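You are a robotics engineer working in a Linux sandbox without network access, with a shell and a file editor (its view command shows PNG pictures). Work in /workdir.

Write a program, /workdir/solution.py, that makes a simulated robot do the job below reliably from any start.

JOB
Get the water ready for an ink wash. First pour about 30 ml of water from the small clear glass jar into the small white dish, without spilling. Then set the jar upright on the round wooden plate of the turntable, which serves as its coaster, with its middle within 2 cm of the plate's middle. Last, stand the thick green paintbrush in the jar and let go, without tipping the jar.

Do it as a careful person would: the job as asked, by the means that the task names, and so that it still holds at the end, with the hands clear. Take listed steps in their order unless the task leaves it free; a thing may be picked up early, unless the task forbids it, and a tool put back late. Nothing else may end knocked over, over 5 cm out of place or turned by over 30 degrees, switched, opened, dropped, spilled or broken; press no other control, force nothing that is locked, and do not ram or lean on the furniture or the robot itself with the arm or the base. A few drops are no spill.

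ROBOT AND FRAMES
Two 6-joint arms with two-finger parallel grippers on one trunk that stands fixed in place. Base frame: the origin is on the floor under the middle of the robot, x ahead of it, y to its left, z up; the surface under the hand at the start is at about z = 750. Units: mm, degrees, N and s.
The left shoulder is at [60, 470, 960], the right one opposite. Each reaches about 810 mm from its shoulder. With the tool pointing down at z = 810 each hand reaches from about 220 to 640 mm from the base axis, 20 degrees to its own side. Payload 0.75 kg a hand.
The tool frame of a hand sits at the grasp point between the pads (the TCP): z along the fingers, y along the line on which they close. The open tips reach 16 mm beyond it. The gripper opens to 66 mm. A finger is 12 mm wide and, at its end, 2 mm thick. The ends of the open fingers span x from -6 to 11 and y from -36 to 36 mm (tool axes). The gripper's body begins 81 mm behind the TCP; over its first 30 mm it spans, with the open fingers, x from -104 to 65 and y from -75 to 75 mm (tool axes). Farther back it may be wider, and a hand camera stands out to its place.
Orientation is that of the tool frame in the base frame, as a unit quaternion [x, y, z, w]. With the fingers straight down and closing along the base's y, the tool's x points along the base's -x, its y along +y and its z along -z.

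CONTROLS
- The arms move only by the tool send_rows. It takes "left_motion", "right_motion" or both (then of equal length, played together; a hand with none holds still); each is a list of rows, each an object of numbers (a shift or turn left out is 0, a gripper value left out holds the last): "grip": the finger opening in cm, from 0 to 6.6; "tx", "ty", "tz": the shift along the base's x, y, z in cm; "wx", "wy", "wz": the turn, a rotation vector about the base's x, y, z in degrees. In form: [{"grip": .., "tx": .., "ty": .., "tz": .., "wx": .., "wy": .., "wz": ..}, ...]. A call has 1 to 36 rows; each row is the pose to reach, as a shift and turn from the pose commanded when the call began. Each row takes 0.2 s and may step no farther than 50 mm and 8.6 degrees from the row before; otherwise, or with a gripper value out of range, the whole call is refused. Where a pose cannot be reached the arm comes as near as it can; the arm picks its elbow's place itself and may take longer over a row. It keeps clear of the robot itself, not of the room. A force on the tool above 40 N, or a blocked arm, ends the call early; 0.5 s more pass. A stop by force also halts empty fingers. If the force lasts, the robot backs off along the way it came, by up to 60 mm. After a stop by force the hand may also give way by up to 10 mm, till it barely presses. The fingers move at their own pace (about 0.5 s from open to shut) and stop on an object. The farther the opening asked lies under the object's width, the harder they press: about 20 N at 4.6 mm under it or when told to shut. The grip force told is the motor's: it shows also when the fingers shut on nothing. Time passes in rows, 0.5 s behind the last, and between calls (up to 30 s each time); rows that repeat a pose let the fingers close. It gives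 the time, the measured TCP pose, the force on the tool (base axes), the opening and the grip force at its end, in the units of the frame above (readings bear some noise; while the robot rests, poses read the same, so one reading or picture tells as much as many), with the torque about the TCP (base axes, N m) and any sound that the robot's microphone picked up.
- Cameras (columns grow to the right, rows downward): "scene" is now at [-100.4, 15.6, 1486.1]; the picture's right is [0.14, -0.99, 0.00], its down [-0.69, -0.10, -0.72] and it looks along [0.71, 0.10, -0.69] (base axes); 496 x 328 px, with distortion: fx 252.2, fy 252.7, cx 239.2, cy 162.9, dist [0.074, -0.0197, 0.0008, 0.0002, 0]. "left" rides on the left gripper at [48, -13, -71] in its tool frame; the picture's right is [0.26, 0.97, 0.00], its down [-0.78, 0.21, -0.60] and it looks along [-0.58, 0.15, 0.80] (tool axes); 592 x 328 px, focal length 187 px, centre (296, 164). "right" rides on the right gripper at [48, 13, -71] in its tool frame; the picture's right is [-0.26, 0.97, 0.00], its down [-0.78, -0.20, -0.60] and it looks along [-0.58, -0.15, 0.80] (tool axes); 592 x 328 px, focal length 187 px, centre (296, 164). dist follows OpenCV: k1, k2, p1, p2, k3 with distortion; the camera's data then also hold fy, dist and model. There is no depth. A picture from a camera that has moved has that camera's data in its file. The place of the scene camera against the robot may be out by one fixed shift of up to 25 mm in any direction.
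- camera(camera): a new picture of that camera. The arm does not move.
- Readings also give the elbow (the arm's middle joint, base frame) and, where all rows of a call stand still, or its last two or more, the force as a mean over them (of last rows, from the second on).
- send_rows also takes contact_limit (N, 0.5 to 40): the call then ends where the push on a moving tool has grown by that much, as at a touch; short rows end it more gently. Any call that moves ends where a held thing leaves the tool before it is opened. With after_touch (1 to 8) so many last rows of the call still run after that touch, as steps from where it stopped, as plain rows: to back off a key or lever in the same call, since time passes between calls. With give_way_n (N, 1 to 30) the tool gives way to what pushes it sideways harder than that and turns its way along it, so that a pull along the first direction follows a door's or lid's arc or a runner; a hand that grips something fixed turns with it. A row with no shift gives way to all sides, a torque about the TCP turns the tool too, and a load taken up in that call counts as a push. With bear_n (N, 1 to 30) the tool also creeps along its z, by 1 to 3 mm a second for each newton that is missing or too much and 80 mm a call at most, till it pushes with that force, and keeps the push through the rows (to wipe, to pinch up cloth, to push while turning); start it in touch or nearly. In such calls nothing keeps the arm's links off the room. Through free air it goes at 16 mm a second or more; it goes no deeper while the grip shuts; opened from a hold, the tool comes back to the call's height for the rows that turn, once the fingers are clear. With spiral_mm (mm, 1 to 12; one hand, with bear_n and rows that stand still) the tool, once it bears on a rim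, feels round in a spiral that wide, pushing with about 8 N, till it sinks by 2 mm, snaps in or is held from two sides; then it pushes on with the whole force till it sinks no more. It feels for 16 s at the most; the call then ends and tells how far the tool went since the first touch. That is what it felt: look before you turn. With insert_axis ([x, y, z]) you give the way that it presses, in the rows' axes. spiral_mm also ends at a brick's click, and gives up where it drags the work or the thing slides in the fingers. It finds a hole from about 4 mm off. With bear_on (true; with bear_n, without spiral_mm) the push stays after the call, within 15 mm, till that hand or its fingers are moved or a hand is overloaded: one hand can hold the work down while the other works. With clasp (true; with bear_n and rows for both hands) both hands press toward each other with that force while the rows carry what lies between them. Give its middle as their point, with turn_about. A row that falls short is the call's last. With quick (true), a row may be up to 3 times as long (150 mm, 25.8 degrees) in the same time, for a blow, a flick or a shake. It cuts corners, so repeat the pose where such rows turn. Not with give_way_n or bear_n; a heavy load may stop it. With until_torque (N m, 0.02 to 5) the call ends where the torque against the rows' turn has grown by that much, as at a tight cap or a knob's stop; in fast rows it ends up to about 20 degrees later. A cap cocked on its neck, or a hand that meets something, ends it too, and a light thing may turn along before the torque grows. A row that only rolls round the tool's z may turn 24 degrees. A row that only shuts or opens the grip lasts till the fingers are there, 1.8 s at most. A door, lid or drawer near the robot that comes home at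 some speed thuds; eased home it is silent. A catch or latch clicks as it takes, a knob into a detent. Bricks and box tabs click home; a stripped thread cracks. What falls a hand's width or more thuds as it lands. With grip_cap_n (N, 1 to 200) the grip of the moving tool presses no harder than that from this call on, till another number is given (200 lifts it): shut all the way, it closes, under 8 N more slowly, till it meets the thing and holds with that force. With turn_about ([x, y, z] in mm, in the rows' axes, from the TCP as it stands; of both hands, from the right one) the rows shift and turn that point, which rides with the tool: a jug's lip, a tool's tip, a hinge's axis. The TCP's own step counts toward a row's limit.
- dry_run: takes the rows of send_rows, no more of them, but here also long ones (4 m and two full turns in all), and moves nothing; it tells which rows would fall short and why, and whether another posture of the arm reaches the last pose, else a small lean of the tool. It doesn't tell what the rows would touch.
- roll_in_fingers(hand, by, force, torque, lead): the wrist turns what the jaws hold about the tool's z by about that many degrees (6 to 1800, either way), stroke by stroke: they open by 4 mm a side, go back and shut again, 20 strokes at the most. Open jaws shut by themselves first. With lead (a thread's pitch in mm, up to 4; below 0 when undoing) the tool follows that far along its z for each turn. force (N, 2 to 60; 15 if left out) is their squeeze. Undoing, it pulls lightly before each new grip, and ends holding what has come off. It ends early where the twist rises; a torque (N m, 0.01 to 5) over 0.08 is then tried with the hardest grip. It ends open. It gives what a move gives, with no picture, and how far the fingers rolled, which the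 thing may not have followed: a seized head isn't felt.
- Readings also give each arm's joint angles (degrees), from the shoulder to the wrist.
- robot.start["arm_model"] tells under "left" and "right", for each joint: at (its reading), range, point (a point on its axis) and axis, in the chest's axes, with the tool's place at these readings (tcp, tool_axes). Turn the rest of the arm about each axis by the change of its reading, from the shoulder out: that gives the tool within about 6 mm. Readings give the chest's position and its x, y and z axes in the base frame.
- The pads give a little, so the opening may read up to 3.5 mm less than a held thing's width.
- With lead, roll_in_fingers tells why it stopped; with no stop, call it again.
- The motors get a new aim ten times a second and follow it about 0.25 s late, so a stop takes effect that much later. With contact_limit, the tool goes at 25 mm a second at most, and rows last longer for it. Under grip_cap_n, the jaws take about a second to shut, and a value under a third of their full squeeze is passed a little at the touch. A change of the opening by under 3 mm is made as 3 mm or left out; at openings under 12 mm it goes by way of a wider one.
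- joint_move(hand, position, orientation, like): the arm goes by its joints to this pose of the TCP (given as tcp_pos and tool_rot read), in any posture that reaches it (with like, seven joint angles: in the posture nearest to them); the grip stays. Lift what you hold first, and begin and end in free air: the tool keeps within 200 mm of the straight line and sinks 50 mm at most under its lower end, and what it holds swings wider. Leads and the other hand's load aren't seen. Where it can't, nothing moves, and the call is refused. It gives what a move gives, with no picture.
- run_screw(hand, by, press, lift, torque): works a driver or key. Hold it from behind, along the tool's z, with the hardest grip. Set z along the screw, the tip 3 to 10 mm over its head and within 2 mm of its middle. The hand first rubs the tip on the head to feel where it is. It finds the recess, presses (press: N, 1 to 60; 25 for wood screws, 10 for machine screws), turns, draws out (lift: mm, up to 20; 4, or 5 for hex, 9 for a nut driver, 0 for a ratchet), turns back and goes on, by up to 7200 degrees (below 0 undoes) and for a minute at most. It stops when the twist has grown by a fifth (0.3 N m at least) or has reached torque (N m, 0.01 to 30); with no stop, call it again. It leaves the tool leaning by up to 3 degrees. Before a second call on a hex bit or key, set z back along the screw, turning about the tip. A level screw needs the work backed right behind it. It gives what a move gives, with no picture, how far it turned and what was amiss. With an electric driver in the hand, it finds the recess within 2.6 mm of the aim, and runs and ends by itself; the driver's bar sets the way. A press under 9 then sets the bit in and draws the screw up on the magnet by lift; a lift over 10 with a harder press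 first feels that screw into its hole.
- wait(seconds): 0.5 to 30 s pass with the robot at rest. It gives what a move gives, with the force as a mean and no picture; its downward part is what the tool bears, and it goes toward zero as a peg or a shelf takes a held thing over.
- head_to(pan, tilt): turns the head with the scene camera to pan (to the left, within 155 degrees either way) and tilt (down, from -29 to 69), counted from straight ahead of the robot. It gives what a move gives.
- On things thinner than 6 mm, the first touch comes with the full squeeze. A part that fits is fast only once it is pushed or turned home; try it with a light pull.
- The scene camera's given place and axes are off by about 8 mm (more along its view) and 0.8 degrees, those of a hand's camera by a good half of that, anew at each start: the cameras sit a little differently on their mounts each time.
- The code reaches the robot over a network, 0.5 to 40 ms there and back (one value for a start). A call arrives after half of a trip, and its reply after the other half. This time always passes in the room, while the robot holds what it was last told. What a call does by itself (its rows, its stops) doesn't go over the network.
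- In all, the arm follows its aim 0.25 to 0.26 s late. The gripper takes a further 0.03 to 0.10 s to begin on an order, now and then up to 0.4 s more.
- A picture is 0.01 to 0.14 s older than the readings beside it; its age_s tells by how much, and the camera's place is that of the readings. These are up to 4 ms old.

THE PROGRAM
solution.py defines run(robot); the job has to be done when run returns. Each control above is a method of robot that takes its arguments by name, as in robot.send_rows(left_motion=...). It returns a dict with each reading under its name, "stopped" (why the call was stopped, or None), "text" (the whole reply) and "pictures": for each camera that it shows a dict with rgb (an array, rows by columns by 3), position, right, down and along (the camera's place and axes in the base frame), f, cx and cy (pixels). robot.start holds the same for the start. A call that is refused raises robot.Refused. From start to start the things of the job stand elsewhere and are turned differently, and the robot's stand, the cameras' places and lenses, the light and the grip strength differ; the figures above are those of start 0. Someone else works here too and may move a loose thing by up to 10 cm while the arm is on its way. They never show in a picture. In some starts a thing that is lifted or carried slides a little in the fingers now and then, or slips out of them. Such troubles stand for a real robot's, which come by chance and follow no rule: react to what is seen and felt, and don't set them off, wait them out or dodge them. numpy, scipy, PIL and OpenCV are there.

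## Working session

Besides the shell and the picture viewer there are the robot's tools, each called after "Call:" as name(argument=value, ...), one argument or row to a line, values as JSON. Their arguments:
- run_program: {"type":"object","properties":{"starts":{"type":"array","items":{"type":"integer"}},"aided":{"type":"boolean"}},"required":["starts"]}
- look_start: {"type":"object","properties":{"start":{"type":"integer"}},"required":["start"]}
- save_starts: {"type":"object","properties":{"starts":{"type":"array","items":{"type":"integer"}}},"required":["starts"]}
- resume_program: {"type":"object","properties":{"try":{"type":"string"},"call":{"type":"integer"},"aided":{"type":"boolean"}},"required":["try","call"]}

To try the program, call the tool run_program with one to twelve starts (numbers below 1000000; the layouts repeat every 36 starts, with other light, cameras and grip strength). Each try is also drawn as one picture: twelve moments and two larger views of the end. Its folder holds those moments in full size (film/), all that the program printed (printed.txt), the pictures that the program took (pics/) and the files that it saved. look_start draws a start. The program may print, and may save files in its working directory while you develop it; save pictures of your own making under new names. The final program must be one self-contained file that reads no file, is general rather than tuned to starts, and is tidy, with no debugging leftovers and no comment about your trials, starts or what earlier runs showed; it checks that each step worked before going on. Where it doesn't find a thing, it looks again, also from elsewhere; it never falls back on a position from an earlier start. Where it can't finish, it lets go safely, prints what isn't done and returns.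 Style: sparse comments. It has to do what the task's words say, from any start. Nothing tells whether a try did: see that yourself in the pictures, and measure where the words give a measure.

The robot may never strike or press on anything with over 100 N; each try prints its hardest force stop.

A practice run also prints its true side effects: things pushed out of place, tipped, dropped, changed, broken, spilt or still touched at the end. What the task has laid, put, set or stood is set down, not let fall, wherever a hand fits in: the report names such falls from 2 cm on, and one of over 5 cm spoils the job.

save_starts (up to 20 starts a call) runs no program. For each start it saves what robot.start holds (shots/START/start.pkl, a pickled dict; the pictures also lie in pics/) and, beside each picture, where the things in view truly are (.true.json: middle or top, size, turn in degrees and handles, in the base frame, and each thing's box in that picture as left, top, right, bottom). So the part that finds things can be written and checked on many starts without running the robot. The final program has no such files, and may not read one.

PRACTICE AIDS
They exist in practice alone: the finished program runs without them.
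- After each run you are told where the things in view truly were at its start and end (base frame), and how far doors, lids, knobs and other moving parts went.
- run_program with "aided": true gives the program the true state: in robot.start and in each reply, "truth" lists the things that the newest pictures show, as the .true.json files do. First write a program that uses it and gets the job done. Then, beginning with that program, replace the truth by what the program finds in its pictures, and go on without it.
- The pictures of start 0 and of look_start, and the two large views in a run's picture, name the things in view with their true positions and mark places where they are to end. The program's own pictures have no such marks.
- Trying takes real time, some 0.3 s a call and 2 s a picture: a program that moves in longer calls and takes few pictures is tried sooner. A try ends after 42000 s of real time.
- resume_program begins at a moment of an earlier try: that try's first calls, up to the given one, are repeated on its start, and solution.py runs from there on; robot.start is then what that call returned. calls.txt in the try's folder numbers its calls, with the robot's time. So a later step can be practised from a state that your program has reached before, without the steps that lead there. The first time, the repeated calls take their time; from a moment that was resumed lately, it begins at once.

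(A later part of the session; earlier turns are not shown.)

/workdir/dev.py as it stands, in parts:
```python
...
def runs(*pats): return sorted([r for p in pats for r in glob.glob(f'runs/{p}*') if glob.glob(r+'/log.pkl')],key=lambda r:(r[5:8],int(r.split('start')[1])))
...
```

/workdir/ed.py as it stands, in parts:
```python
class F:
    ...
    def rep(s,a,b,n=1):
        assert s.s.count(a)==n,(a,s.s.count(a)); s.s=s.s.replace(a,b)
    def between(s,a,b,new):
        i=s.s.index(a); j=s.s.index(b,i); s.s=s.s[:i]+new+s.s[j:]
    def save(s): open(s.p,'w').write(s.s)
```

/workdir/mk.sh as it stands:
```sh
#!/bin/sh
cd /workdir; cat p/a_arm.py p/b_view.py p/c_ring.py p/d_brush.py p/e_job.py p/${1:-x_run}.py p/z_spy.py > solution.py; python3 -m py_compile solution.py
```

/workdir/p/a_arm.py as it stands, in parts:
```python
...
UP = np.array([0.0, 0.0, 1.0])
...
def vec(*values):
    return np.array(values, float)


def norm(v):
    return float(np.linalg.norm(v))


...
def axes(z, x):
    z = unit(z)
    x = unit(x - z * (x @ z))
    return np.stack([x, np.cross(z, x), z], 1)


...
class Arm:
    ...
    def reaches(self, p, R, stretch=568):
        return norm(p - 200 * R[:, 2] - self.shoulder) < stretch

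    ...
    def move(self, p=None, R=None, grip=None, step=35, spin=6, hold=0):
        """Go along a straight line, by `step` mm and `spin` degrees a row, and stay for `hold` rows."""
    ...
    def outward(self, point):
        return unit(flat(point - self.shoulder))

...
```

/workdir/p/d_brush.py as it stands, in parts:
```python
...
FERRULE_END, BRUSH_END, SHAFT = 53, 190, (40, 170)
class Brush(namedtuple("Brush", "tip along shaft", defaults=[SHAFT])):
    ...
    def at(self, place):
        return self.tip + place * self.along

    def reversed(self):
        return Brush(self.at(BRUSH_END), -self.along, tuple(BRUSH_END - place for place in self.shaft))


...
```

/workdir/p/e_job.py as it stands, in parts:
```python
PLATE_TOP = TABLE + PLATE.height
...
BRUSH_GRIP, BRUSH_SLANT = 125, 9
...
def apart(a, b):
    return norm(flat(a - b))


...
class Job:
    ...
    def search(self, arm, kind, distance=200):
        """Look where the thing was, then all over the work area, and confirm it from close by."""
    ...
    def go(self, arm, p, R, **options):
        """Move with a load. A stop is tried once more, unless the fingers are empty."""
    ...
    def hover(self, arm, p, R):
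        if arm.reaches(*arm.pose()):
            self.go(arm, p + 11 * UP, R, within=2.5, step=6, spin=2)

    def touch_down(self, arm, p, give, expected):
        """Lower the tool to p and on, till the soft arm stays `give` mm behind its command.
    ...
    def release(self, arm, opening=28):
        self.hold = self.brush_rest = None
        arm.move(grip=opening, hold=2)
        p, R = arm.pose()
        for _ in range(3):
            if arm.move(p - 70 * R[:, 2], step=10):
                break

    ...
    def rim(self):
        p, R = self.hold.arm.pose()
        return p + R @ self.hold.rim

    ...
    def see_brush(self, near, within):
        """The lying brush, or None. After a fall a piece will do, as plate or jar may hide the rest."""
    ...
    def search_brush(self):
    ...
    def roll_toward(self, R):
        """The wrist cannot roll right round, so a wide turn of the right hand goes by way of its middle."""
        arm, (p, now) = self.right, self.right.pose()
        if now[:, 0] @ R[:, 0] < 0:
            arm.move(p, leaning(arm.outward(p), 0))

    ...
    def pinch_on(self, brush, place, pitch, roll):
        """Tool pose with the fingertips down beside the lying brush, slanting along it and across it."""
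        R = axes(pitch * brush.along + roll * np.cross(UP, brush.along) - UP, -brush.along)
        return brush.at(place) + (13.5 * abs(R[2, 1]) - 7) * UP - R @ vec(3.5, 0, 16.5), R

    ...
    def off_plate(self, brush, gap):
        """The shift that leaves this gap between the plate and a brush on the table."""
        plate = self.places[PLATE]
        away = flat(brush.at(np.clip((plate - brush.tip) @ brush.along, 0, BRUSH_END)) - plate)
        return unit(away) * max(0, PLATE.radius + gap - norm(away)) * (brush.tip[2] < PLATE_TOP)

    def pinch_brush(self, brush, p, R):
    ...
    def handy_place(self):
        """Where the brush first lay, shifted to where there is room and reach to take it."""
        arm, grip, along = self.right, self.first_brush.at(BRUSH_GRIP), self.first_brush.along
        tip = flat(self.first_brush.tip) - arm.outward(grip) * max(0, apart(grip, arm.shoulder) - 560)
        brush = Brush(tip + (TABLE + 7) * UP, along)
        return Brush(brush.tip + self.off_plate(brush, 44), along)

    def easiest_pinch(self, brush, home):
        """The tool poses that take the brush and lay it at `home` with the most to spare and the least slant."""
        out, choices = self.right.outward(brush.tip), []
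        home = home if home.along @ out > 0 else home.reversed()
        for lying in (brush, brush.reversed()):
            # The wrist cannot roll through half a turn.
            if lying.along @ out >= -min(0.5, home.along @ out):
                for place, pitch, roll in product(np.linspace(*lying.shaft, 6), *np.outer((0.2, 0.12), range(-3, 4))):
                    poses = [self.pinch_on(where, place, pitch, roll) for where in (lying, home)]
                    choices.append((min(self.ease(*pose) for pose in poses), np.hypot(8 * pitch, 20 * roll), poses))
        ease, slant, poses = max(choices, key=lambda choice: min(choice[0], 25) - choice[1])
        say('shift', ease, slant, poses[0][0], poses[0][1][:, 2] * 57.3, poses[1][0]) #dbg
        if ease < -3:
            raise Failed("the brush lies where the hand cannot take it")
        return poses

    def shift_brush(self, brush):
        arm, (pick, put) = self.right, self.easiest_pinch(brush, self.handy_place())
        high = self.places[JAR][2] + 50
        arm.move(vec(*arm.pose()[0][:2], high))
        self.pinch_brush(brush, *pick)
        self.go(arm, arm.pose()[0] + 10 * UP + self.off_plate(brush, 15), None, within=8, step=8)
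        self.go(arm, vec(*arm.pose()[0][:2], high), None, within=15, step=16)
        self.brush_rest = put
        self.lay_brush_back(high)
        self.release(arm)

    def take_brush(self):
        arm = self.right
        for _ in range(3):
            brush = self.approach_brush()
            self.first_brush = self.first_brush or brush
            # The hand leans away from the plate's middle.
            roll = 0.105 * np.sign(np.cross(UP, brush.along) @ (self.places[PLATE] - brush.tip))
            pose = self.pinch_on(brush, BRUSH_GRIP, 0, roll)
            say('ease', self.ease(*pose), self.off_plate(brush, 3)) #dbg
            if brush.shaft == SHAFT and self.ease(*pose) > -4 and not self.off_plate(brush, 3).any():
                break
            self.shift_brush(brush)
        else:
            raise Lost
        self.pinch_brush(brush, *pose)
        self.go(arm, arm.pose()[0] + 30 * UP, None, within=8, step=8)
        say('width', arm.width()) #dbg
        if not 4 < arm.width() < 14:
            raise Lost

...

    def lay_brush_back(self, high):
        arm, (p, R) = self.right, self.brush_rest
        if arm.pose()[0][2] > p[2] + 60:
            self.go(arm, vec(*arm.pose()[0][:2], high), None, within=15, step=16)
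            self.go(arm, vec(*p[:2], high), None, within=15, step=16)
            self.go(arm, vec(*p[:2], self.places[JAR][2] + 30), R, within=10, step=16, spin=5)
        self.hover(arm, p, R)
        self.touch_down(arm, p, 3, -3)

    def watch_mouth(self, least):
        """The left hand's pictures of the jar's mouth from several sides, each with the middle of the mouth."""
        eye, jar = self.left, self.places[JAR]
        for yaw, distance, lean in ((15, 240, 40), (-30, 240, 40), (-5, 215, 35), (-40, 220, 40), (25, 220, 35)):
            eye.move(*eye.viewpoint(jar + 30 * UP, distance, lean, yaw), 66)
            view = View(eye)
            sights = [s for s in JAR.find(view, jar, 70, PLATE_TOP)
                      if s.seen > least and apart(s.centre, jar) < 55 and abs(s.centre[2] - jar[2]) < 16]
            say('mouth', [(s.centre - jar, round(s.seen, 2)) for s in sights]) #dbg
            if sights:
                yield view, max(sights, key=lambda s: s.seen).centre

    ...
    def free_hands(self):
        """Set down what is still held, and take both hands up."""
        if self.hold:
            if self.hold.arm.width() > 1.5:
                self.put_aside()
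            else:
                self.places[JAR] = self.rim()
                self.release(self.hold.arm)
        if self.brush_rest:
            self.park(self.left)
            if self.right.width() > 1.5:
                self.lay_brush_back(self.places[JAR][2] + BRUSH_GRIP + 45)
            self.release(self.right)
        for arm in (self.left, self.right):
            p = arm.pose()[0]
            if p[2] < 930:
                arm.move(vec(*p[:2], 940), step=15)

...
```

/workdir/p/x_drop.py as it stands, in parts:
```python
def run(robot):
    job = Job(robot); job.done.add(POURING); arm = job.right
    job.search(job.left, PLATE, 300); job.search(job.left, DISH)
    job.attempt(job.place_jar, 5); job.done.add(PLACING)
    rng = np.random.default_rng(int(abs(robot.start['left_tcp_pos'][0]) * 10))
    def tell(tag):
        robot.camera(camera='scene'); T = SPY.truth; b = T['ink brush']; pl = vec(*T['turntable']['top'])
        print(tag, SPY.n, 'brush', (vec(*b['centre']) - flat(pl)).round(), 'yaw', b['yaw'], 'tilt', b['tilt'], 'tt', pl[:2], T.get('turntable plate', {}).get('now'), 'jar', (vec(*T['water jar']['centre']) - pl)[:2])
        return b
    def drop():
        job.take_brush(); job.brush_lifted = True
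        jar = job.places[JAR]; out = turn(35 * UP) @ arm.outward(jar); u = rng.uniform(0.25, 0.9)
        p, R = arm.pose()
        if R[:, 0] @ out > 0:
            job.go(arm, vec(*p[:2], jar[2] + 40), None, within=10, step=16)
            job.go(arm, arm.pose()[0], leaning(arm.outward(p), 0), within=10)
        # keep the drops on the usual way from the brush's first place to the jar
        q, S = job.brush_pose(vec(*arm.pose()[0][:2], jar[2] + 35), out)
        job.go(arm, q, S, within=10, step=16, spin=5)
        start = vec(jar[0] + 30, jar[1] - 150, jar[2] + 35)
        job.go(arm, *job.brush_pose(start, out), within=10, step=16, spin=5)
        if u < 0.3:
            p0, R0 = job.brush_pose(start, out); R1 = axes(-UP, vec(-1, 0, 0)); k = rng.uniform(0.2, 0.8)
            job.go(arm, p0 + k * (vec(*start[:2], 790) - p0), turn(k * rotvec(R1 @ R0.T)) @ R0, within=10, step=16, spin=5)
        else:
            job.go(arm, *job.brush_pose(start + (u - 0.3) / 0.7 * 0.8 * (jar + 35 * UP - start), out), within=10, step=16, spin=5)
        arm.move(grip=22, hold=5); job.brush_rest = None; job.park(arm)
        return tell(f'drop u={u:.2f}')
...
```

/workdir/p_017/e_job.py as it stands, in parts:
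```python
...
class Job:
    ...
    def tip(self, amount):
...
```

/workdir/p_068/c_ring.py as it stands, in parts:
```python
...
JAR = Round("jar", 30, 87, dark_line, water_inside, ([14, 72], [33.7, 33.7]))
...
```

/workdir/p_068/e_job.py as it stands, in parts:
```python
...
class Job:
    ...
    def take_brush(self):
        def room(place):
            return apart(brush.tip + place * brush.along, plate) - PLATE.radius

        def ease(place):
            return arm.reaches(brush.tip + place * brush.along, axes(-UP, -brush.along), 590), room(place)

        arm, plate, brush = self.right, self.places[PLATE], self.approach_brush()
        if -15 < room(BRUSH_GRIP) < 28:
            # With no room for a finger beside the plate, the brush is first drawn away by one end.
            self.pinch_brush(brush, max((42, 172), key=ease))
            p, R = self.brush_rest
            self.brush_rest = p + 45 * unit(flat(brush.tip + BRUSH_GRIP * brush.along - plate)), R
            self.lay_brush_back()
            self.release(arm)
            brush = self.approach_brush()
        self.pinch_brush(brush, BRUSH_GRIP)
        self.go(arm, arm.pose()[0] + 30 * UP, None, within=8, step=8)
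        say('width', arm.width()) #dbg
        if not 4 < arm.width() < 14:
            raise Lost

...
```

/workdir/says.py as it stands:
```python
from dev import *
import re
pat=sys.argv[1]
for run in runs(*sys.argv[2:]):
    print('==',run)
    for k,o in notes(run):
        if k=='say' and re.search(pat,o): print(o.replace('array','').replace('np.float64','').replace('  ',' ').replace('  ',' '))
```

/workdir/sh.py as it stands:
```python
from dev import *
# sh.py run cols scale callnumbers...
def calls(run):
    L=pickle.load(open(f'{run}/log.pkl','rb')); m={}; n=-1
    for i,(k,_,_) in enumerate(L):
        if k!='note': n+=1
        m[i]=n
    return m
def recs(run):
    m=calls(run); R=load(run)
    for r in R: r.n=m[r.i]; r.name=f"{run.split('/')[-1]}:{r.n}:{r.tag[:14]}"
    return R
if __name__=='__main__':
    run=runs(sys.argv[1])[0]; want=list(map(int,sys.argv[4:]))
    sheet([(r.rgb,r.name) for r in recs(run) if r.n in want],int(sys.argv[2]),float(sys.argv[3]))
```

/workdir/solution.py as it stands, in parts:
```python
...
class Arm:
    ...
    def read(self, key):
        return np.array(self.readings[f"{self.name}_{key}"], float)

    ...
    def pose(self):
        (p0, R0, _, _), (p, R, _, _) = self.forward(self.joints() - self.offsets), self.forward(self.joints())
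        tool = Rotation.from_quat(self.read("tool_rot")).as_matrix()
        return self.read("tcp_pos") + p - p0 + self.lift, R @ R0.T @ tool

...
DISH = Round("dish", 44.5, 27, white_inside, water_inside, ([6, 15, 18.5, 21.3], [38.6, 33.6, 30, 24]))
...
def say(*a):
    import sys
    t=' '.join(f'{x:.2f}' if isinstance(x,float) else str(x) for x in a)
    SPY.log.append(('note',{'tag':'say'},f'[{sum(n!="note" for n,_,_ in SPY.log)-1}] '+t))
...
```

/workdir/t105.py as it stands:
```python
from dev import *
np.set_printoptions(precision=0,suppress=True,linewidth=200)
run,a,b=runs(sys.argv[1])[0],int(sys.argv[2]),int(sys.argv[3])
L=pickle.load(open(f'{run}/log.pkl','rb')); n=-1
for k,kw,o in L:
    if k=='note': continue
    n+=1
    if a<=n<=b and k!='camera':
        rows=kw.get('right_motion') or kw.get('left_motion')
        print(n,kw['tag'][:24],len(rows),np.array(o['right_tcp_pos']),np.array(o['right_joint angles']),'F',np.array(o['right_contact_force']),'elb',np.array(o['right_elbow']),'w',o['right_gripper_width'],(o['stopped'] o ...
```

```bash
cd /workdir && python3 says.py 'brush \[|shift|aside|down|ease|RECOVER' 078_start7 | cut -c1-170 | tail -12; python3 t105.py 078_start7 108 122; python3 - <<'E'
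from sh import *
for r in recs(runs('078_start7')[0]):
    if r.n>=108: print(r.name, r.T.get('water jar',{}).get('centre'))
E
```

```text
[90] brush [ 510.2 -251.4 757. ] [57.1 -4.9 0. ] [ 40 170] 750.00 158.62 [520.0, -250.0, 756.0]
[92] brush [ 509.9 -253.1 757. ] [57.1 -4.4 0. ] [ 40 170] 750.00 156.89 [520.0, -250.0, 756.0]
[92] ease 12.11 [-0. -0. 0.]
[95] aside -1.43 [57.1 -4.3 0. ] [-1.9 -0.6 0.2]
[102] down [ 4.8 0.9 -5.8] 5.26
[112] brush [ 613.2 -124.1 801. ] [-12.1 -56. -0. ] [ 71. 147.] 794.00 105.63 [671.0, -97.0, 756.0]
[114] brush [651.2 -96.2 801. ] [-14.7 -55.4 -0. ] [ 72. 118.] 750.00 110.84 [671.0, -97.0, 756.0]
[114] brush [675.7 -64.6 757. ] [-14.7 -55.4 -0. ] [ 63. 127.] 750.00 111.44 [671.0, -97.0, 756.0]
[116] brush [646.9 -89.6 801. ] [-14.9 -55.3 -0. ] [ 82. 108.] 750.00 96.26 [671.0, -97.0, 756.0]
[116] brush [678.2 -53.9 757. ] [-14.9 -55.3 -0. ] [ 73. 117.] 750.00 96.89 [671.0, -97.0, 756.0]
[118] ease -143.78 [ 0. -0. 0.]
[118] shift -17.55 8.65 [665.8 -78.9 769.7] [ 23.6 22.8 -46.9] [ 482.8 -248.6 769.7]
108 drop<attempt 6 [ 549. -175. 1060.] [  14.   22.    0.   94.   97.   56. -115.] F [ 5. -0. -4.] elb [ 221. -429. 1217.] w 22.0 
109 park<drop 15 [ 306. -396. 1077.] [ 15. -32.   0. 118.   2.  75.  -1.] F [ 2.  2. -7.] elb [ -42. -498. 1247.] w 65.9 
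111 search_brush<approach_br 6 [ 434. -282.  981.] [ 26.   3.   0. 103.   1.  58.   2.] F [-12.  -6.  -2.] elb [ 128. -437. 1256.] w 65.9 
113 approach_brush<take_brus 10 [ 573. -178.  925.] [ 29.  60.   0.  17.   2. 101. -48.] F [-8. -5. -0.] elb [ 314. -330. 1058.] w 44.1 
115 approach_brush<take_brus 4 [ 574. -154.  881.] [ 31.  66.   0.  14.   1.  97. -43.] F [-8. -4.  3.] elb [ 315. -316. 1028.] w 44.1 
117 approach_brush<take_brus 4 [ 568. -140.  815.] [ 32.  68.   0.  23.   2.  87. -41.] F [27. 14. -1.] elb [ 313. -309. 1019.] w 43.9 
119 free_hands<attempt 9 [ 572. -133.  858.] [ 33.  67.   0.  15.   2.  93. -41.] F [-8. -6. -1.] elb [ 312. -308. 1020.] w 44.1 
120 park<withdraw 4 [ 550. -147.  951.] [ 33.  58.   0.  17.   2. 102. -41.] F [15. 11. -2.] elb [ 299. -316. 1071.] w 44.1 
121 park<withdraw 11 [ 309. -394. 1087.] [ 18. -31.   0. 116.  -1.  76.   3.] F [9. 4. 5.] elb [ -39. -501. 1248.] w 65.9 
078_start7:110:tell<drop [523.0, -99.0, 839.0]
078_start7:112:see_brush<sear [523.0, -99.0, 839.0]
078_start7:114:see_brush<appr [523.0, -99.0, 839.0]
078_start7:116:see_brush<appr [523.0, -99.0, 839.0]
078_start7:118:see_brush<appr [518.0, -75.0, 839.0]
078_start7:122:tell [518.0, -75.0, 839.0]
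```

```bash
cd /workdir && python3 t105.py 078_start3 151 168; PYTHONPATH=. python3 - <<'E'
from ed import F
f=F('p/e_job.py')
f.between('    def approach_brush(self):','    def pinch_on(','''    def look_down_on(self, brush, height):
        """Bring the hand above the brush. Near the jar, or where it falls short, it stays above the rim."""
        arm, jar = self.right, self.places[JAR]
        brush = brush if brush.along @ arm.outward(brush.tip) > -0.3 else brush.reversed()
        above, R = brush.at(BRUSH_GRIP - 30 - 0.3 * height) + height * UP, axes(-UP, -brush.along)
        if brush.tip[2] > PLATE_TOP or apart(above, jar) < 125 or not arm.reaches(above, R, 595):
            above = vec(*above[:2], jar[2] + 54) - arm.outward(above) * max(0, apart(above, arm.shoulder) - 565)
        self.roll_toward(R)
        arm.move(above, R, 44)

    def approach_brush(self):
        brush = self.search_brush()
        for height in (140, 85):
            for _ in range(3):
                self.look_down_on(brush, height)
                before = brush.at(BRUSH_END / 2)
                seen = self.see_brush(before, 200)
                if seen and (seen.shaft == SHAFT or brush.shaft != SHAFT):
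                    brush = seen
                if norm(brush.at(BRUSH_END / 2) - before) < 20:
                    break
        return brush

''')
f.save()
E
grep -h -o "force stops [0-9]*, the hardest at [0-9]* N" -r runs/*/*.txt 2>/dev/null | sort | uniq -c | sort -k8 -n | tail; ls runs/078_start3; grep -h -o "limit at [0-9]* N" runs/*/printed.txt | sort | uniq -c
```

```text
151 go<pinch_brush 1 [ 343. -218.  789.] [ 47.  18.   0. 129. -38.  17.  82.] F [-1.  2.  4.] elb [ 162. -360. 1226.] w 26.5 
153 go<pinch_brush 1 [ 346. -216.  796.] [ 47.  17.   0. 129. -37.  17.  81.] F [ 3.  4. -8.] elb [ 159. -364. 1229.] w 26.5 
154 go<pinch_brush 1 [ 348. -217.  793.] [ 46.  18.   0. 129. -38.  16.  81.] F [1. 1. 6.] elb [ 162. -363. 1228.] w 26.5 
156 go<hover 3 [ 358. -211.  784.] [ 46.  20.   0. 127. -39.  15.  82.] F [-8. -6.  5.] elb [ 172. -355. 1220.] w 26.5 
157 go<hover 1 [ 356. -215.  786.] [ 46.  20.   0. 128. -40.  16.  82.] F [ 8.  9. -6.] elb [ 170. -357. 1222.] w 26.5 
158 go<hover 1 [ 356. -214.  782.] [ 46.  21.   0. 127. -41.  16.  84.] F [-6. -7.  5.] elb [ 172. -354. 1220.] w 26.5 
159 touch_down<pinch_brush 3 [ 356. -212.  777.] [ 46.  22.   0. 127. -42.  16.  85.] F [-6. -8.  6.] elb [ 174. -350. 1217.] w 26.5 
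160 touch_down<pinch_brush 3 [ 357. -209.  775.] [ 46.  22.   0. 127. -44.  14.  87.] F [-1.  0.  6.] elb [ 176. -348. 1215.] w 26.5 
161 touch_down<pinch_brush 3 [ 356. -209.  771.] [ 46.  23.   0. 127. -46.  14.  89.] F [-2. -0.  6.] elb [ 178. -346. 1213.] w 26.5 
162 touch_down<pinch_brush 3 [ 357. -209.  770.] [ 46.  23.   0. 127. -48.  14.  91.] F [-7. -2. 12.] elb [ 179. -345. 1213.] w 27.0 
163 touch_down<pinch_brush 3 [ 357. -209.  770.] [ 47.  23.   0. 127. -50.  14.  94.] F [-13.  -6.  25.] elb [ 179. -344. 1212.] w 27.8 
164 pinch_brush<shift_brush 5 [ 358. -210.  769.] [ 46.  23.   0. 127. -50.  14.  93.] F [ 0.  2. -0.] elb [ 179. -345. 1212.] w 23.9 stopped in row 1 (right hand): the force
165 pinch_brush<shift_brush 5 [ 358. -211.  770.] [ 46.  23.   0. 127. -50.  14.  93.] F [2. 5. 2.] elb [ 179. -345. 1212.] w 6.8 
166 go<shift_brush 2 [ 358. -211.  780.] [ 46.  21.   0. 127. -45.  15.  88.] F [  7.   7. -10.] elb [ 174. -351. 1218.] w 6.8 
167 go<shift_brush 10 [ 358. -210.  935.] [ 46.   0.   0. 118. -15.  42.  56.] F [ 1.  2. -8.] elb [ 101. -427. 1260.] w 6.8 
168 go<lay_brush_back 1 [ 358. -209.  935.] [ 46.  -0.   0. 118. -15.  42.  55.] F [ 2.  2. -8.] elb [ 101. -427. 1260.] w 6.8 
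calls.txt
film
film.png
log.pkl
pics
printed.txt
solution.py
     35 limit at 40 N
      1 limit at 46 N
      1 limit at 49 N
      1 limit at 57 N
```

```bash
cd /workdir && sed -i 's/rng.uniform(0.25, 0.9)/rng.uniform(0.0, 0.5)/' p/x_drop.py && ./mk.sh x_drop && python3 -c "import ast;ast.parse(open('solution.py').read())"
```

```text
(no output)
```

Call:
run_program(
  starts=[3,7,18,0,9,12],
  aided=true,
)

```text
start 3: the program ran to its end; ended at 400 s after 297 calls; force stops 0; side effects: none; picture: runs/079_start3/film.png
truly, at the start (base frame, mm): water jar middle [337.0, 164.0, 794.0], turned 26.0 degrees; mixing dish middle [511.0, 272.0, 765.0], turned -147.0 degrees; turntable top [420.0, -50.0, 795.0], turned -90.0 degrees; ink brush middle [420.0, -200.0, 756.0], turned -90.0 degrees; turntable plate middle [420.0, -50.0, 788.0], turned to -0.0 degrees (shut 0.0, open 360.0)
truly, at the end (base frame, mm): water jar middle [420.0, -52.0, 839.0], turned 26.0 degrees; mixing dish middle [511.0, 272.0, 765.0], turned -147.0 degrees; turntable top [420.0, -50.0, 795.0], turned -79.0 degrees; ink brush middle [425.0, -34.0, 880.0], turned -42.0 degrees
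truly, parts that move: turntable plate turns from 0 (shut) to 360 (open) degrees: -0 at the start, -0 to 11.1 on the way, 10.8 at the end
   TXT 80 ['heard: thud']
drop u=0.41 82 brush [ 36. -34. 801.] yaw 165.0 tilt 92 tt [420. -50.] 4.6 jar [ 0. -2.]
   TXT 141 ['heard: thud']
drop u=0.49 143 brush [ 61. -42. 801.] yaw -26.0 tilt 92 tt [420. -50.] 10.9 jar [ 0. -2.]
   TXT 201 ['heard: thud']
drop u=0.14 204 brush [  48. -118.  756.] yaw -49.0 tilt 92 tt [420. -50.] 10.8 jar [ 0. -2.]
end 297 brush [  5.  16. 880.] yaw -42.0 tilt 31 tt [420. -50.] 10.8 jar [ 0. -2.]

start 7: the program ran to its end; ended at 418 s after 311 calls; force stops 0; side effects: brush green was dropped, not set down; picture: runs/079_start7/film.png
truly, at the start (base frame, mm): water jar middle [518.0, 61.0, 794.0], turned 0.0 degrees; mixing dish middle [576.0, 248.0, 765.0], turned -97.0 degrees; turntable top [520.0, -100.0, 795.0], turned -90.0 degrees; ink brush middle [520.0, -250.0, 756.0], turned -90.0 degrees; turntable plate middle [520.0, -100.0, 788.0], turned to -0.0 degrees (shut 0.0, open 360.0)
truly, at the end (base frame, mm): water jar middle [470.0, -106.0, 839.0], turned -49.0 degrees; mixing dish middle [576.0, 248.0, 765.0], turned -97.0 degrees; ink brush middle [473.0, -87.0, 880.0], turned 24.0 degrees
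truly, parts that move: turntable plate turns from 0 (shut) to 360 (open) degrees: -0 at the start, -9.4 to -0 on the way, -6.2 at the end
   TXT 112 ['heard: thud']
drop u=0.34 114 brush [ 69. -43. 801.] yaw -9.0 tilt 92 tt [ 520. -100.] -8.8 jar [0. 2.]
   STOP 134 stopped in row 9 (right hand): the held thing left the tool; the commanded pose is now the measured one
   TXT 134 ['heard: thud']
recover 134 ['take_brush', 'shift_brush', 'lay_brush_back', 'go']
drop u=0.12 165 brush [  45. -123.  756.] yaw -61.0 tilt 92 tt [ 520. -100.] -5.3 jar [-50.  -6.]
   TXT 226 ['heard: thud']
drop u=0.50 228 brush [ 36. -78. 801.] yaw -5.0 tilt 92 tt [ 520. -100.] -5.3 jar [-50.  -7.]
FAILED the jar has been pushed off the plate's middle
end 311 brush [-47.  13. 880.] yaw 24.0 tilt 31 tt [ 520. -100.] -6.2 jar [-50.  -6.]

start 18: the program ran to its end; ended at 394 s after 288 calls; force stops 0; side effects: none; picture: runs/079_start18/film.png
truly, at the start (base frame, mm): water jar middle [519.0, 156.0, 794.0], turned -64.0 degrees; mixing dish middle [534.0, 320.0, 765.0], turned 173.0 degrees; turntable top [520.0, -50.0, 795.0], turned -90.0 degrees; ink brush middle [520.0, -200.0, 756.0], turned -90.0 degrees; turntable plate middle [520.0, -50.0, 788.0], turned to -0.0 degrees (shut 0.0, open 360.0)
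truly, at the end (base frame, mm): water jar middle [521.0, -46.0, 839.0], turned -65.0 degrees; mixing dish middle [534.0, 320.0, 765.0], turned 173.0 degrees; turntable top [520.0, -49.0, 795.0], turned -81.0 degrees; ink brush middle [522.0, -28.0, 880.0], turned -31.0 degrees
truly, parts that move: turntable plate turns from 0 (shut) to 360 (open) degrees: -0 at the start, -2.3 to 8.9 on the way, 8.7 at the end
drop u=0.02 112 brush [   0. -148.  756.] yaw -73.0 tilt 92 tt [520. -50.] -2.3 jar [2. 3.]
drop u=0.18 136 brush [   5. -133.  756.] yaw 112.0 tilt 92 tt [520. -50.] -2.3 jar [2. 3.]
   TXT 161 ['heard: thud']
drop u=0.45 163 brush [ 70. -56. 801.] yaw -19.0 tilt 92 tt [520. -49.] 8.9 jar [1. 3.]
   STOP 225 stopped in row 4 (right hand): the held thing left the tool; the commanded pose is now the measured one
recover 225 ['place_brush', 'take_brush', 'go']
end 288 brush [  2.  21. 880.] yaw -31.0 tilt 31 tt [520. -49.] 8.7 jar [1. 3.]

start 0: the program ran to its end; ended at 143 s after 102 calls; force stops 0; side effects: none; picture: runs/079_start0/film.png
truly, at the start (base frame, mm): water jar middle [446.0, 110.0, 794.0], turned -104.0 degrees; mixing dish middle [560.0, 257.0, 765.0], turned -76.0 degrees; turntable top [470.0, -50.0, 795.0], turned -90.0 degrees; ink brush middle [470.0, -200.0, 756.0], turned -90.0 degrees; turntable plate middle [470.0, -50.0, 788.0], turned to -0.0 degrees (shut 0.0, open 360.0)
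truly, at the end (base frame, mm): water jar middle [463.0, -52.0, 839.0], turned -118.0 degrees; mixing dish middle [560.0, 257.0, 765.0], turned -76.0 degrees; turntable top [470.0, -50.0, 795.0], turned -91.0 degrees; ink brush middle [647.0, -97.0, 756.0], turned 174.0 degrees
truly, parts that move: turntable plate turns from 0 (shut) to 360 (open) degrees: -0 at the start, -0.6 to -0 on the way, -0.6 at the end
   TXT 88 ['heard: thud']
drop u=0.47 90 brush [177. -47. 756.] yaw 174.0 tilt 92 tt [470. -50.] -0.6 jar [-7. -2.]
FAILED the brush lies where the hand cannot take it
end 102 brush [177. -47. 756.] yaw 174.0 tilt 92 tt [470. -50.] -0.6 jar [-7. -2.]

start 9: the program ran to its end; ended at 434 s after 330 calls; force stops 0; side effects: brush green was dropped, not set down; picture: runs/079_start9/film.png
truly, at the start (base frame, mm): water jar middle [479.0, 96.0, 794.0], turned -18.0 degrees; mixing dish middle [536.0, 228.0, 765.0], turned 152.0 degrees; turntable top [470.0, -50.0, 795.0], turned -90.0 degrees; ink brush middle [470.0, -200.0, 756.0], turned -90.0 degrees; turntable plate middle [470.0, -50.0, 788.0], turned to -0.0 degrees (shut 0.0, open 360.0)
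truly, at the end (base frame, mm): water jar middle [473.0, -46.0, 839.0], turned -24.0 degrees; mixing dish middle [536.0, 228.0, 765.0], turned 152.0 degrees; turntable top [470.0, -51.0, 795.0], turned -89.0 degrees; ink brush middle [479.0, -29.0, 880.0], turned 6.0 degrees
truly, parts that move: turntable plate turns from 0 (shut) to 360 (open) degrees: -0 at the start, -0 to 2.9 on the way, 0.7 at the end
   TXT 109 ['heard: thud']
drop u=0.27 111 brush [ 128. -113.  756.] yaw -61.0 tilt 92 tt [470. -51.] 0.7 jar [3. 5.]
drop u=0.20 176 brush [  19. -128.  756.] yaw -65.0 tilt 92 tt [470. -51.] 0.7 jar [3. 5.]
   TXT 236 ['heard: thud']
drop u=0.47 238 brush [  74. -110.  756.] yaw -38.0 tilt 92 tt [470. -51.] 0.7 jar [3. 5.]
end 330 brush [  9.  22. 880.] yaw 6.0 tilt 31 tt [470. -51.] 0.7 jar [3. 5.]

start 12: the program ran to its end; ended at 22 s after 10 calls; force stops 0; side effects: none; picture: runs/079_start12/film.png
truly, at the start (base frame, mm): water jar middle [467.0, 70.0, 794.0], turned -104.0 degrees; mixing dish middle [372.0, 345.0, 765.0], turned 67.0 degrees; turntable top [420.0, -100.0, 795.0], turned -90.0 degrees; ink brush middle [420.0, -250.0, 756.0], turned -90.0 degrees; turntable plate middle [420.0, -100.0, 788.0], turned to -0.0 degrees (shut 0.0, open 360.0)
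truly, at the end (base frame, mm): water jar middle [467.0, 70.0, 794.0], turned -104.0 degrees; mixing dish middle [372.0, 345.0, 765.0], turned 67.0 degrees; turntable top [420.0, -100.0, 795.0], turned -90.0 degrees; ink brush middle [420.0, -250.0, 756.0], turned -90.0 degrees; turntable plate middle [420.0, -100.0, 788.0], turned to -0.0 degrees (shut 0.0, open 360.0); pen cap middle [740.0, 384.0, 758.0], turned -173.0 degrees; model turntable middle [420.0, -100.0, 765.0], turned -90.0 degrees; drawing pen middle [747.0, 326.0, 756.0], turned -173.0 degrees
truly, parts that move: turntable plate turns from 0 (shut) to 360 (open) degrees: -0 at the start, -0 to -0 on the way, -0 at the end
Traceback (most recent call last):
  File "solution.py", line 1471, in run
    try: _run(s)
         ~~~~^^^
  File "solution.py", line 1392, in run
    job.attempt(job.place_jar, 5); job.done.add(PLACING)
    ~~~~~~~~~~~^^^^^^^^^^^^^^^^^^
  File "solution.py", line 1368, in attempt
    return work()
  File "solution.py", line 1088, in place_jar
    self.search(self.jar_hand(), JAR)
                ~~~~~~~~~~~~~^^
  File "solution.py", line 1082, in jar_hand
    jar = self.places[JAR]
          ~~~~~~~~~~~^^^^^
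KeyError: <<run_path>.Round object at 0x7f58095a4c20>
```

```bash
cd /workdir && python3 says.py 'brush \[|shift|aside|down|ease|RECOVER' 079_start7 | cut -c1-170 | awk -F'[][]' '$2>=114 && $2<=166'; python3 t105.py 079_start7 114 150 | cut -c1-200; python3 - <<'E'
from sh import *
for r in recs(runs('079_start7')[0]):
    if 112<=r.n<=165: print(r.name, r.T.get('water jar',{}).get('centre'), r.T.get('ink brush',{}).get('centre'))
E
```

```text
[116] brush [ 574.3 -142.6 801. ] [ 7.6 56.8 0. ] [ 43. 119.] 794.00 113.97 [589.0, -143.0, 801.0]
[118] brush [ 583. -141.3 801. ] [ 7.8 56.8 0. ] [ 40 170] 794.00 119.62 [589.0, -143.0, 801.0]
[120] brush [ 579.9 -142.6 801. ] [ 7.8 56.8 0. ] [ 40 170] 794.00 117.30 [589.0, -143.0, 801.0]
[120] ease -63.32 [ 0. -0. 0.]
[120] shift 13.41 4.00 [ 574. -200.1 812.1] [ -3.4 21.8 -52.9] [ 451.1 -253.2 768.1]
[126] aside -0.19 [ 8.6 56.7 0. ] [ 0.4 1.1 -0.1]
[134] RECOVER [' File "solution.py", line 679, in go', ' raise Lost'] ['attempt', 'drop', 'take_brush', 'shift_brush', 'lay_brush_back', 'go']
[140] brush [ 369.9 -228.9 801. ] [-13.1 55.8 0. ] [ 40 170] 750.00 226.28 [403.0, -218.0, 756.0]
[140] brush [ 389.5 -219.4 757. ] [-13.1 55.8 0. ] [ 40 170] 750.00 224.68 [403.0, -218.0, 756.0]
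[142] brush [ 388.9 -222.9 801. ] [ 12.6 -55.9 -0. ] [ 61. 157.] 750.00 219.25 [403.0, -218.0, 756.0]
[142] brush [ 390.8 -220.6 757. ] [-12.6 55.9 0. ] [ 40 170] 750.00 218.08 [403.0, -218.0, 756.0]
[144] brush [ 388.2 -227.7 801. ] [ 12.4 -55.9 -0. ] [ 66. 152.] 750.00 220.19 [403.0, -218.0, 756.0]
[144] brush [ 391.1 -221.9 757. ] [-12.4 55.9 0. ] [ 40 170] 750.00 218.45 [403.0, -218.0, 756.0]
[144] ease 21.09 [-0. -0. 0.]
[149] aside -0.19 [-12.7 55.9 0. ] [-0.8 0.3 2.4]
[156] down [-4.4 -2.1 -5.7] 4.08
115 search_brush<approach_br 6 [ 433. -282.  986.] [ 26.   3.   0. 103.   2.  58.   2.] F [-11.  -6.  -3.] elb [ 125. -438. 1257.] w 65.7 
117 look_down_on<approach_br 10 [ 562. -185.  935.] [ 29.  52.   0.  32.   2.  95. -52.] F [-26. -15.  -7.] elb [ 299. -339. 1099.] w 43.7 
119 look_down_on<approach_br 1 [ 555. -177.  945.] [ 30.  49.   0.  34.   1.  93. -51.] F [32. 16.  6.] elb [ 290. -336. 1110.] w 43.7 
121 shift_brush<take_brush 1 [ 555. -177.  939.] [ 30.  49.   0.  36.   1.  92. -51.] F [28. 17.  4.] elb [ 289. -336. 1112.] w 43.7 
122 pinch_brush<shift_brush 4 [ 583. -200.  929.] [ 20.  47.   0.  44.  24.  82. -60.] F [14.  5.  4.] elb [ 306. -383. 1120.] w 26.8 
123 go<pinch_brush 6 [ 584. -208.  854.] [ 19.  48.   0.  57.  25.  68. -68.] F [6. 2. 6.] elb [ 310. -385. 1115.] w 26.8 
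124 go<pinch_brush 1 [ 586. -202.  846.] [ 19.  50.   0.  55.  25.  68. -67.] F [-25.  -9.   0.] elb [ 313. -381. 1106.] w 26.8 
125 go<pinch_brush 1 [ 586. -202.  844.] [ 20.  51.   0.  54.  24.  69. -66.] F [-16.  -6.   2.] elb [ 314. -380. 1104.] w 26.8 
127 go<hover 3 [ 585. -193.  836.] [ 20.  52.   0.  54.  25.  68. -67.] F [-7. -3.  4.] elb [ 316. -376. 1099.] w 26.8 
128 go<hover 1 [ 585. -194.  833.] [ 20.  52.   0.  54.  24.  68. -66.] F [-4. -2.  3.] elb [ 316. -375. 1098.] w 26.8 
129 go<pinch_brush 5 [ 580. -194.  815.] [ 20.  53.   0.  56.  25.  66. -67.] F [-4. -2.  7.] elb [ 318. -374. 1093.] w 26.8 
130 pinch_brush<shift_brush 5 [ 580. -190.  816.] [ 20.  53.   0.  56.  26.  66. -67.] F [-6. -1.  8.] elb [ 318. -374. 1093.] w 9.9 
131 go<shift_brush 2 [ 584. -192.  826.] [ 20.  53.   0.  54.  25.  68. -66.] F [-7. -2. -6.] elb [ 318. -374. 1094.] w 9.7 
132 go<shift_brush 8 [ 585. -192.  940.] [ 20.  49.   0.  40.  23.  84. -59.] F [-5. -2. -8.] elb [ 308. -378. 1113.] w 8.7 
133 go<lay_brush_back 1 [ 585. -191.  943.] [ 20.  49.   0.  39.  23.  85. -59.] F [ 2.  1. -7.] elb [ 308. -378. 1113.] w 8.7 
134 go<lay_brush_back 9 [ 461. -249.  945.] [ 19.  17.   0.  93.  26.  65. -70.] F [-8. -1. -2.] elb [ 197. -423. 1229.] w 0.0 stopped in row 9 (right hand): the held 
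135 release<free_hands 3 [ 461. -250.  945.] [ 19.  17.   0.  93.  26.  65. -70.] F [-0.  0.  1.] elb [ 197. -423. 1229.] w 27.9 
136 release<free_hands 7 [ 467. -277. 1010.] [ 15.  13.   0.  86.  24.  76. -68.] F [-2.  1. -8.] elb [ 183. -437. 1238.] w 27.9 
137 search_brush<approach_br 10 [ 436. -280.  998.] [ 27.   2.   0. 102.  -0.  59.   3.] F [16.  6.  4.] elb [ 121. -439. 1258.] w 65.9 
139 search_brush<approach_br 3 [ 340. -289.  997.] [ 32. -15.   0. 120.   1.  56.   2.] F [11.  6.  4.] elb [  44. -480. 1265.] w 65.9 
141 look_down_on<approach_br 13 [ 406. -250.  900.] [ 32.  15.   0. 102.   2.  62. -71.] F [-11.  -9.  -2.] elb [ 175. -399. 1234.] w 44.1 
143 look_down_on<approach_br 2 [ 402. -236.  847.] [ 34.  20.   0. 105.   1.  52. -67.] F [4. 1. 6.] elb [ 193. -380. 1220.] w 44.1 
145 pinch_brush<take_brush 2 [ 389. -179.  847.] [ 42.  21.   0. 104.  -3.  46. -56.] F [-10. -11.   3.] elb [ 181. -359. 1218.] w 27.0 
146 go<pinch_brush 4 [ 384. -183.  800.] [ 42.  26.   0. 107.  -4.  38. -55.] F [3. 3. 5.] elb [ 197. -345. 1203.] w 27.0 
147 go<pinch_brush 1 [ 388. -177.  799.] [ 43.  27.   0. 106.  -4.  39. -54.] F [-11. -11.   2.] elb [ 199. -341. 1200.] w 27.0 
148 go<pinch_brush 1 [ 386. -179.  802.] [ 42.  26.   0. 106.  -3.  39. -56.] F [12. 11. -6.] elb [ 197. -344. 1202.] w 27.0 
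150 go<hover 3 [ 392. -179.  784.] [ 42.  29.   0. 105.  -4.  37. -55.] F [-10.  -9.   6.] elb [ 207. -336. 1192.] w 27.0 
079_start7:114:tell<drop [520.0, -98.0, 839.0] [589.0, -143.0, 801.0]
079_start7:116:see_brush<sear [520.0, -98.0, 839.0] [589.0, -143.0, 801.0]
079_start7:118:see_brush<appr [520.0, -98.0, 839.0] [589.0, -143.0, 801.0]
079_start7:120:see_brush<appr [520.0, -98.0, 839.0] [589.0, -143.0, 801.0]
079_start7:126:pinch_brush<sh [520.0, -98.0, 839.0] [589.0, -143.0, 801.0]
079_start7:138:see_brush<sear [470.0, -106.0, 839.0] [403.0, -218.0, 756.0]
079_start7:140:see_brush<sear [470.0, -106.0, 839.0] [403.0, -218.0, 756.0]
079_start7:142:see_brush<appr [470.0, -106.0, 839.0] [403.0, -218.0, 756.0]
079_start7:144:see_brush<appr [470.0, -106.0, 839.0] [403.0, -218.0, 756.0]
079_start7:149:pinch_brush<ta [470.0, -106.0, 839.0] [403.0, -218.0, 756.0]
079_start7:165:tell<drop [470.0, -106.0, 839.0] [565.0, -223.0, 756.0]
```

```bash
cd /workdir && PYTHONPATH=. python3 - <<'E'
from ed import F
f=F('p/e_job.py')
f.rep('''                    choices.append((min(self.ease(*pose) for pose in poses), np.hypot(8 * pitch, 20 * roll), poses))
        ease, slant, poses = max(choices, key=lambda choice: min(choice[0], 25) - choice[1])
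        say('shift', ease, slant,''','''                    awkward = norm(vec(8 * pitch, 20 * roll, (place - BRUSH_END / 2) / 8))
                    choices.append((min(self.ease(*pose) for pose in poses), awkward, poses))
        ease, _, poses = max(choices, key=lambda choice: min(choice[0], 25) - choice[1] - 20 * (choice[0] < -3))
        say('shift', ease, _,''')
f.rep('''with the most to spare and the least slant."""''','''with room to spare, but nearly squarely."""''')
f.between('    def shift_brush(self, brush):','    def take_brush(self):','''    def shift_brush(self, brush):
        arm, (pick, put) = self.right, self.easiest_pinch(brush, self.handy_place())
        arm.move(vec(*arm.pose()[0][:2], self.places[JAR][2] + 50))
        self.pinch_brush(brush, *pick)
        self.go(arm, arm.pose()[0] + 10 * UP + self.off_plate(brush, 15), None, within=8, step=8)
        self.brush_rest = put
        self.pass_over_jar(*put)
        self.lay_brush_back()
        self.release(arm)

''')
f.between('    def lay_brush_back(self, high):','    def watch_mouth(','''    def pass_over_jar(self, p, R):
        """Take the brush to above p, so high that it clears the jar even if it hangs down."""
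        arm, high = self.right, self.places[JAR][2] + BRUSH_GRIP + 45
        self.go(arm, vec(*arm.pose()[0][:2], high), None, within=15, step=16)
        self.go(arm, vec(*p[:2], high), R, within=15, step=16, spin=5)

    def lay_brush_back(self):
        arm, (p, R) = self.right, self.brush_rest
        if arm.pose()[0][2] > p[2] + 60:
            self.pass_over_jar(p, None)
            self.go(arm, vec(*p[:2], self.places[JAR][2] + 30), R, within=10, step=16, spin=5)
        self.hover(arm, p, R)
        self.touch_down(arm, p, 3, -3)

''')
f.rep("self.lay_brush_back(self.places[JAR][2] + BRUSH_GRIP + 45)","self.lay_brush_back()")
f.save()
f=F('p/x_drop.py')
f.rep("job.search(job.left, DISH)\n","job.search(job.left, DISH); job.search(job.left, JAR)\n")
f.save()
E
./mk.sh x_drop && python3 -c "import ast;ast.parse(open('solution.py').read())"; sed -n '/def handy_place/,/def brush_pose/p' p/e_job.py
```

```text
    def handy_place(self):
        """Where the brush first lay, shifted to where there is room and reach to take it."""
        arm, grip, along = self.right, self.first_brush.at(BRUSH_GRIP), self.first_brush.along
        tip = flat(self.first_brush.tip) - arm.outward(grip) * max(0, apart(grip, arm.shoulder) - 560)
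        brush = Brush(tip + (TABLE + 7) * UP, along)
        return Brush(brush.tip + self.off_plate(brush, 44), along)

    def easiest_pinch(self, brush, home):
        """The tool poses that take the brush and lay it at `home` with room to spare, but nearly squarely."""
        out, choices = self.right.outward(brush.tip), []
        home = home if home.along @ out > 0 else home.reversed()
        for lying in (brush, brush.reversed()):
            # The wrist cannot roll through half a turn.
            if lying.along @ out >= -min(0.5, home.along @ out):
                for place, pitch, roll in product(np.linspace(*lying.shaft, 6), *np.outer((0.2, 0.12), range(-3, 4))):
                    poses = [self.pinch_on(where, place, pitch, roll) for where in (lying, home)]
                    awkward = norm(vec(8 * pitch, 20 * roll, (place - BRUSH_END / 2) / 8))
                    choices.append((min(self.ease(*pose) for pose in poses), awkward, poses))
        ease, _, poses = max(choices, key=lambda choice: min(choice[0], 25) - choice[1] - 20 * (choice[0] < -3))
        say('shift', ease, _, poses[0][0], poses[0][1][:, 2] * 57.3, poses[1][0]) #dbg
        if ease < -3:
            raise Failed("the brush lies where the hand cannot take it")
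        return poses

    def shift_brush(self, brush):
        arm, (pick, put) = self.right, self.easiest_pinch(brush, self.handy_place())
        arm.move(vec(*arm.pose()[0][:2], self.places[JAR][2] + 50))
        self.pinch_brush(brush, *pick)
        self.go(arm, arm.pose()[0] + 10 * UP + self.off_plate(brush, 15), None, within=8, step=8)
        self.brush_rest = put
        self.pass_over_jar(*put)
        self.lay_brush_back()
        self.release(arm)

    def take_brush(self):
        arm = self.right
        for _ in range(3):
            brush = self.approach_brush()
            self.first_brush = self.first_brush or brush
            # The hand leans away from the plate's middle.
            roll = 0.105 * np.sign(np.cross(UP, brush.along) @ (self.places[PLATE] - brush.tip))
            pose = self.pinch_on(brush, BRUSH_GRIP, 0, roll)
            say('ease', self.ease(*pose), self.off_plate(brush, 3)) #dbg
            if brush.shaft == SHAFT and self.ease(*pose) > -4 and not self.off_plate(brush, 3).any():
                break
            self.shift_brush(brush)
        else:
            raise Lost
        self.pinch_brush(brush, *pose)
        self.go(arm, arm.pose()[0] + 30 * UP, None, within=8, step=8)
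        say('width', arm.width()) #dbg
        if not 4 < arm.width() < 14:
            raise Lost

    def brush_pose(self, tip, out):
```

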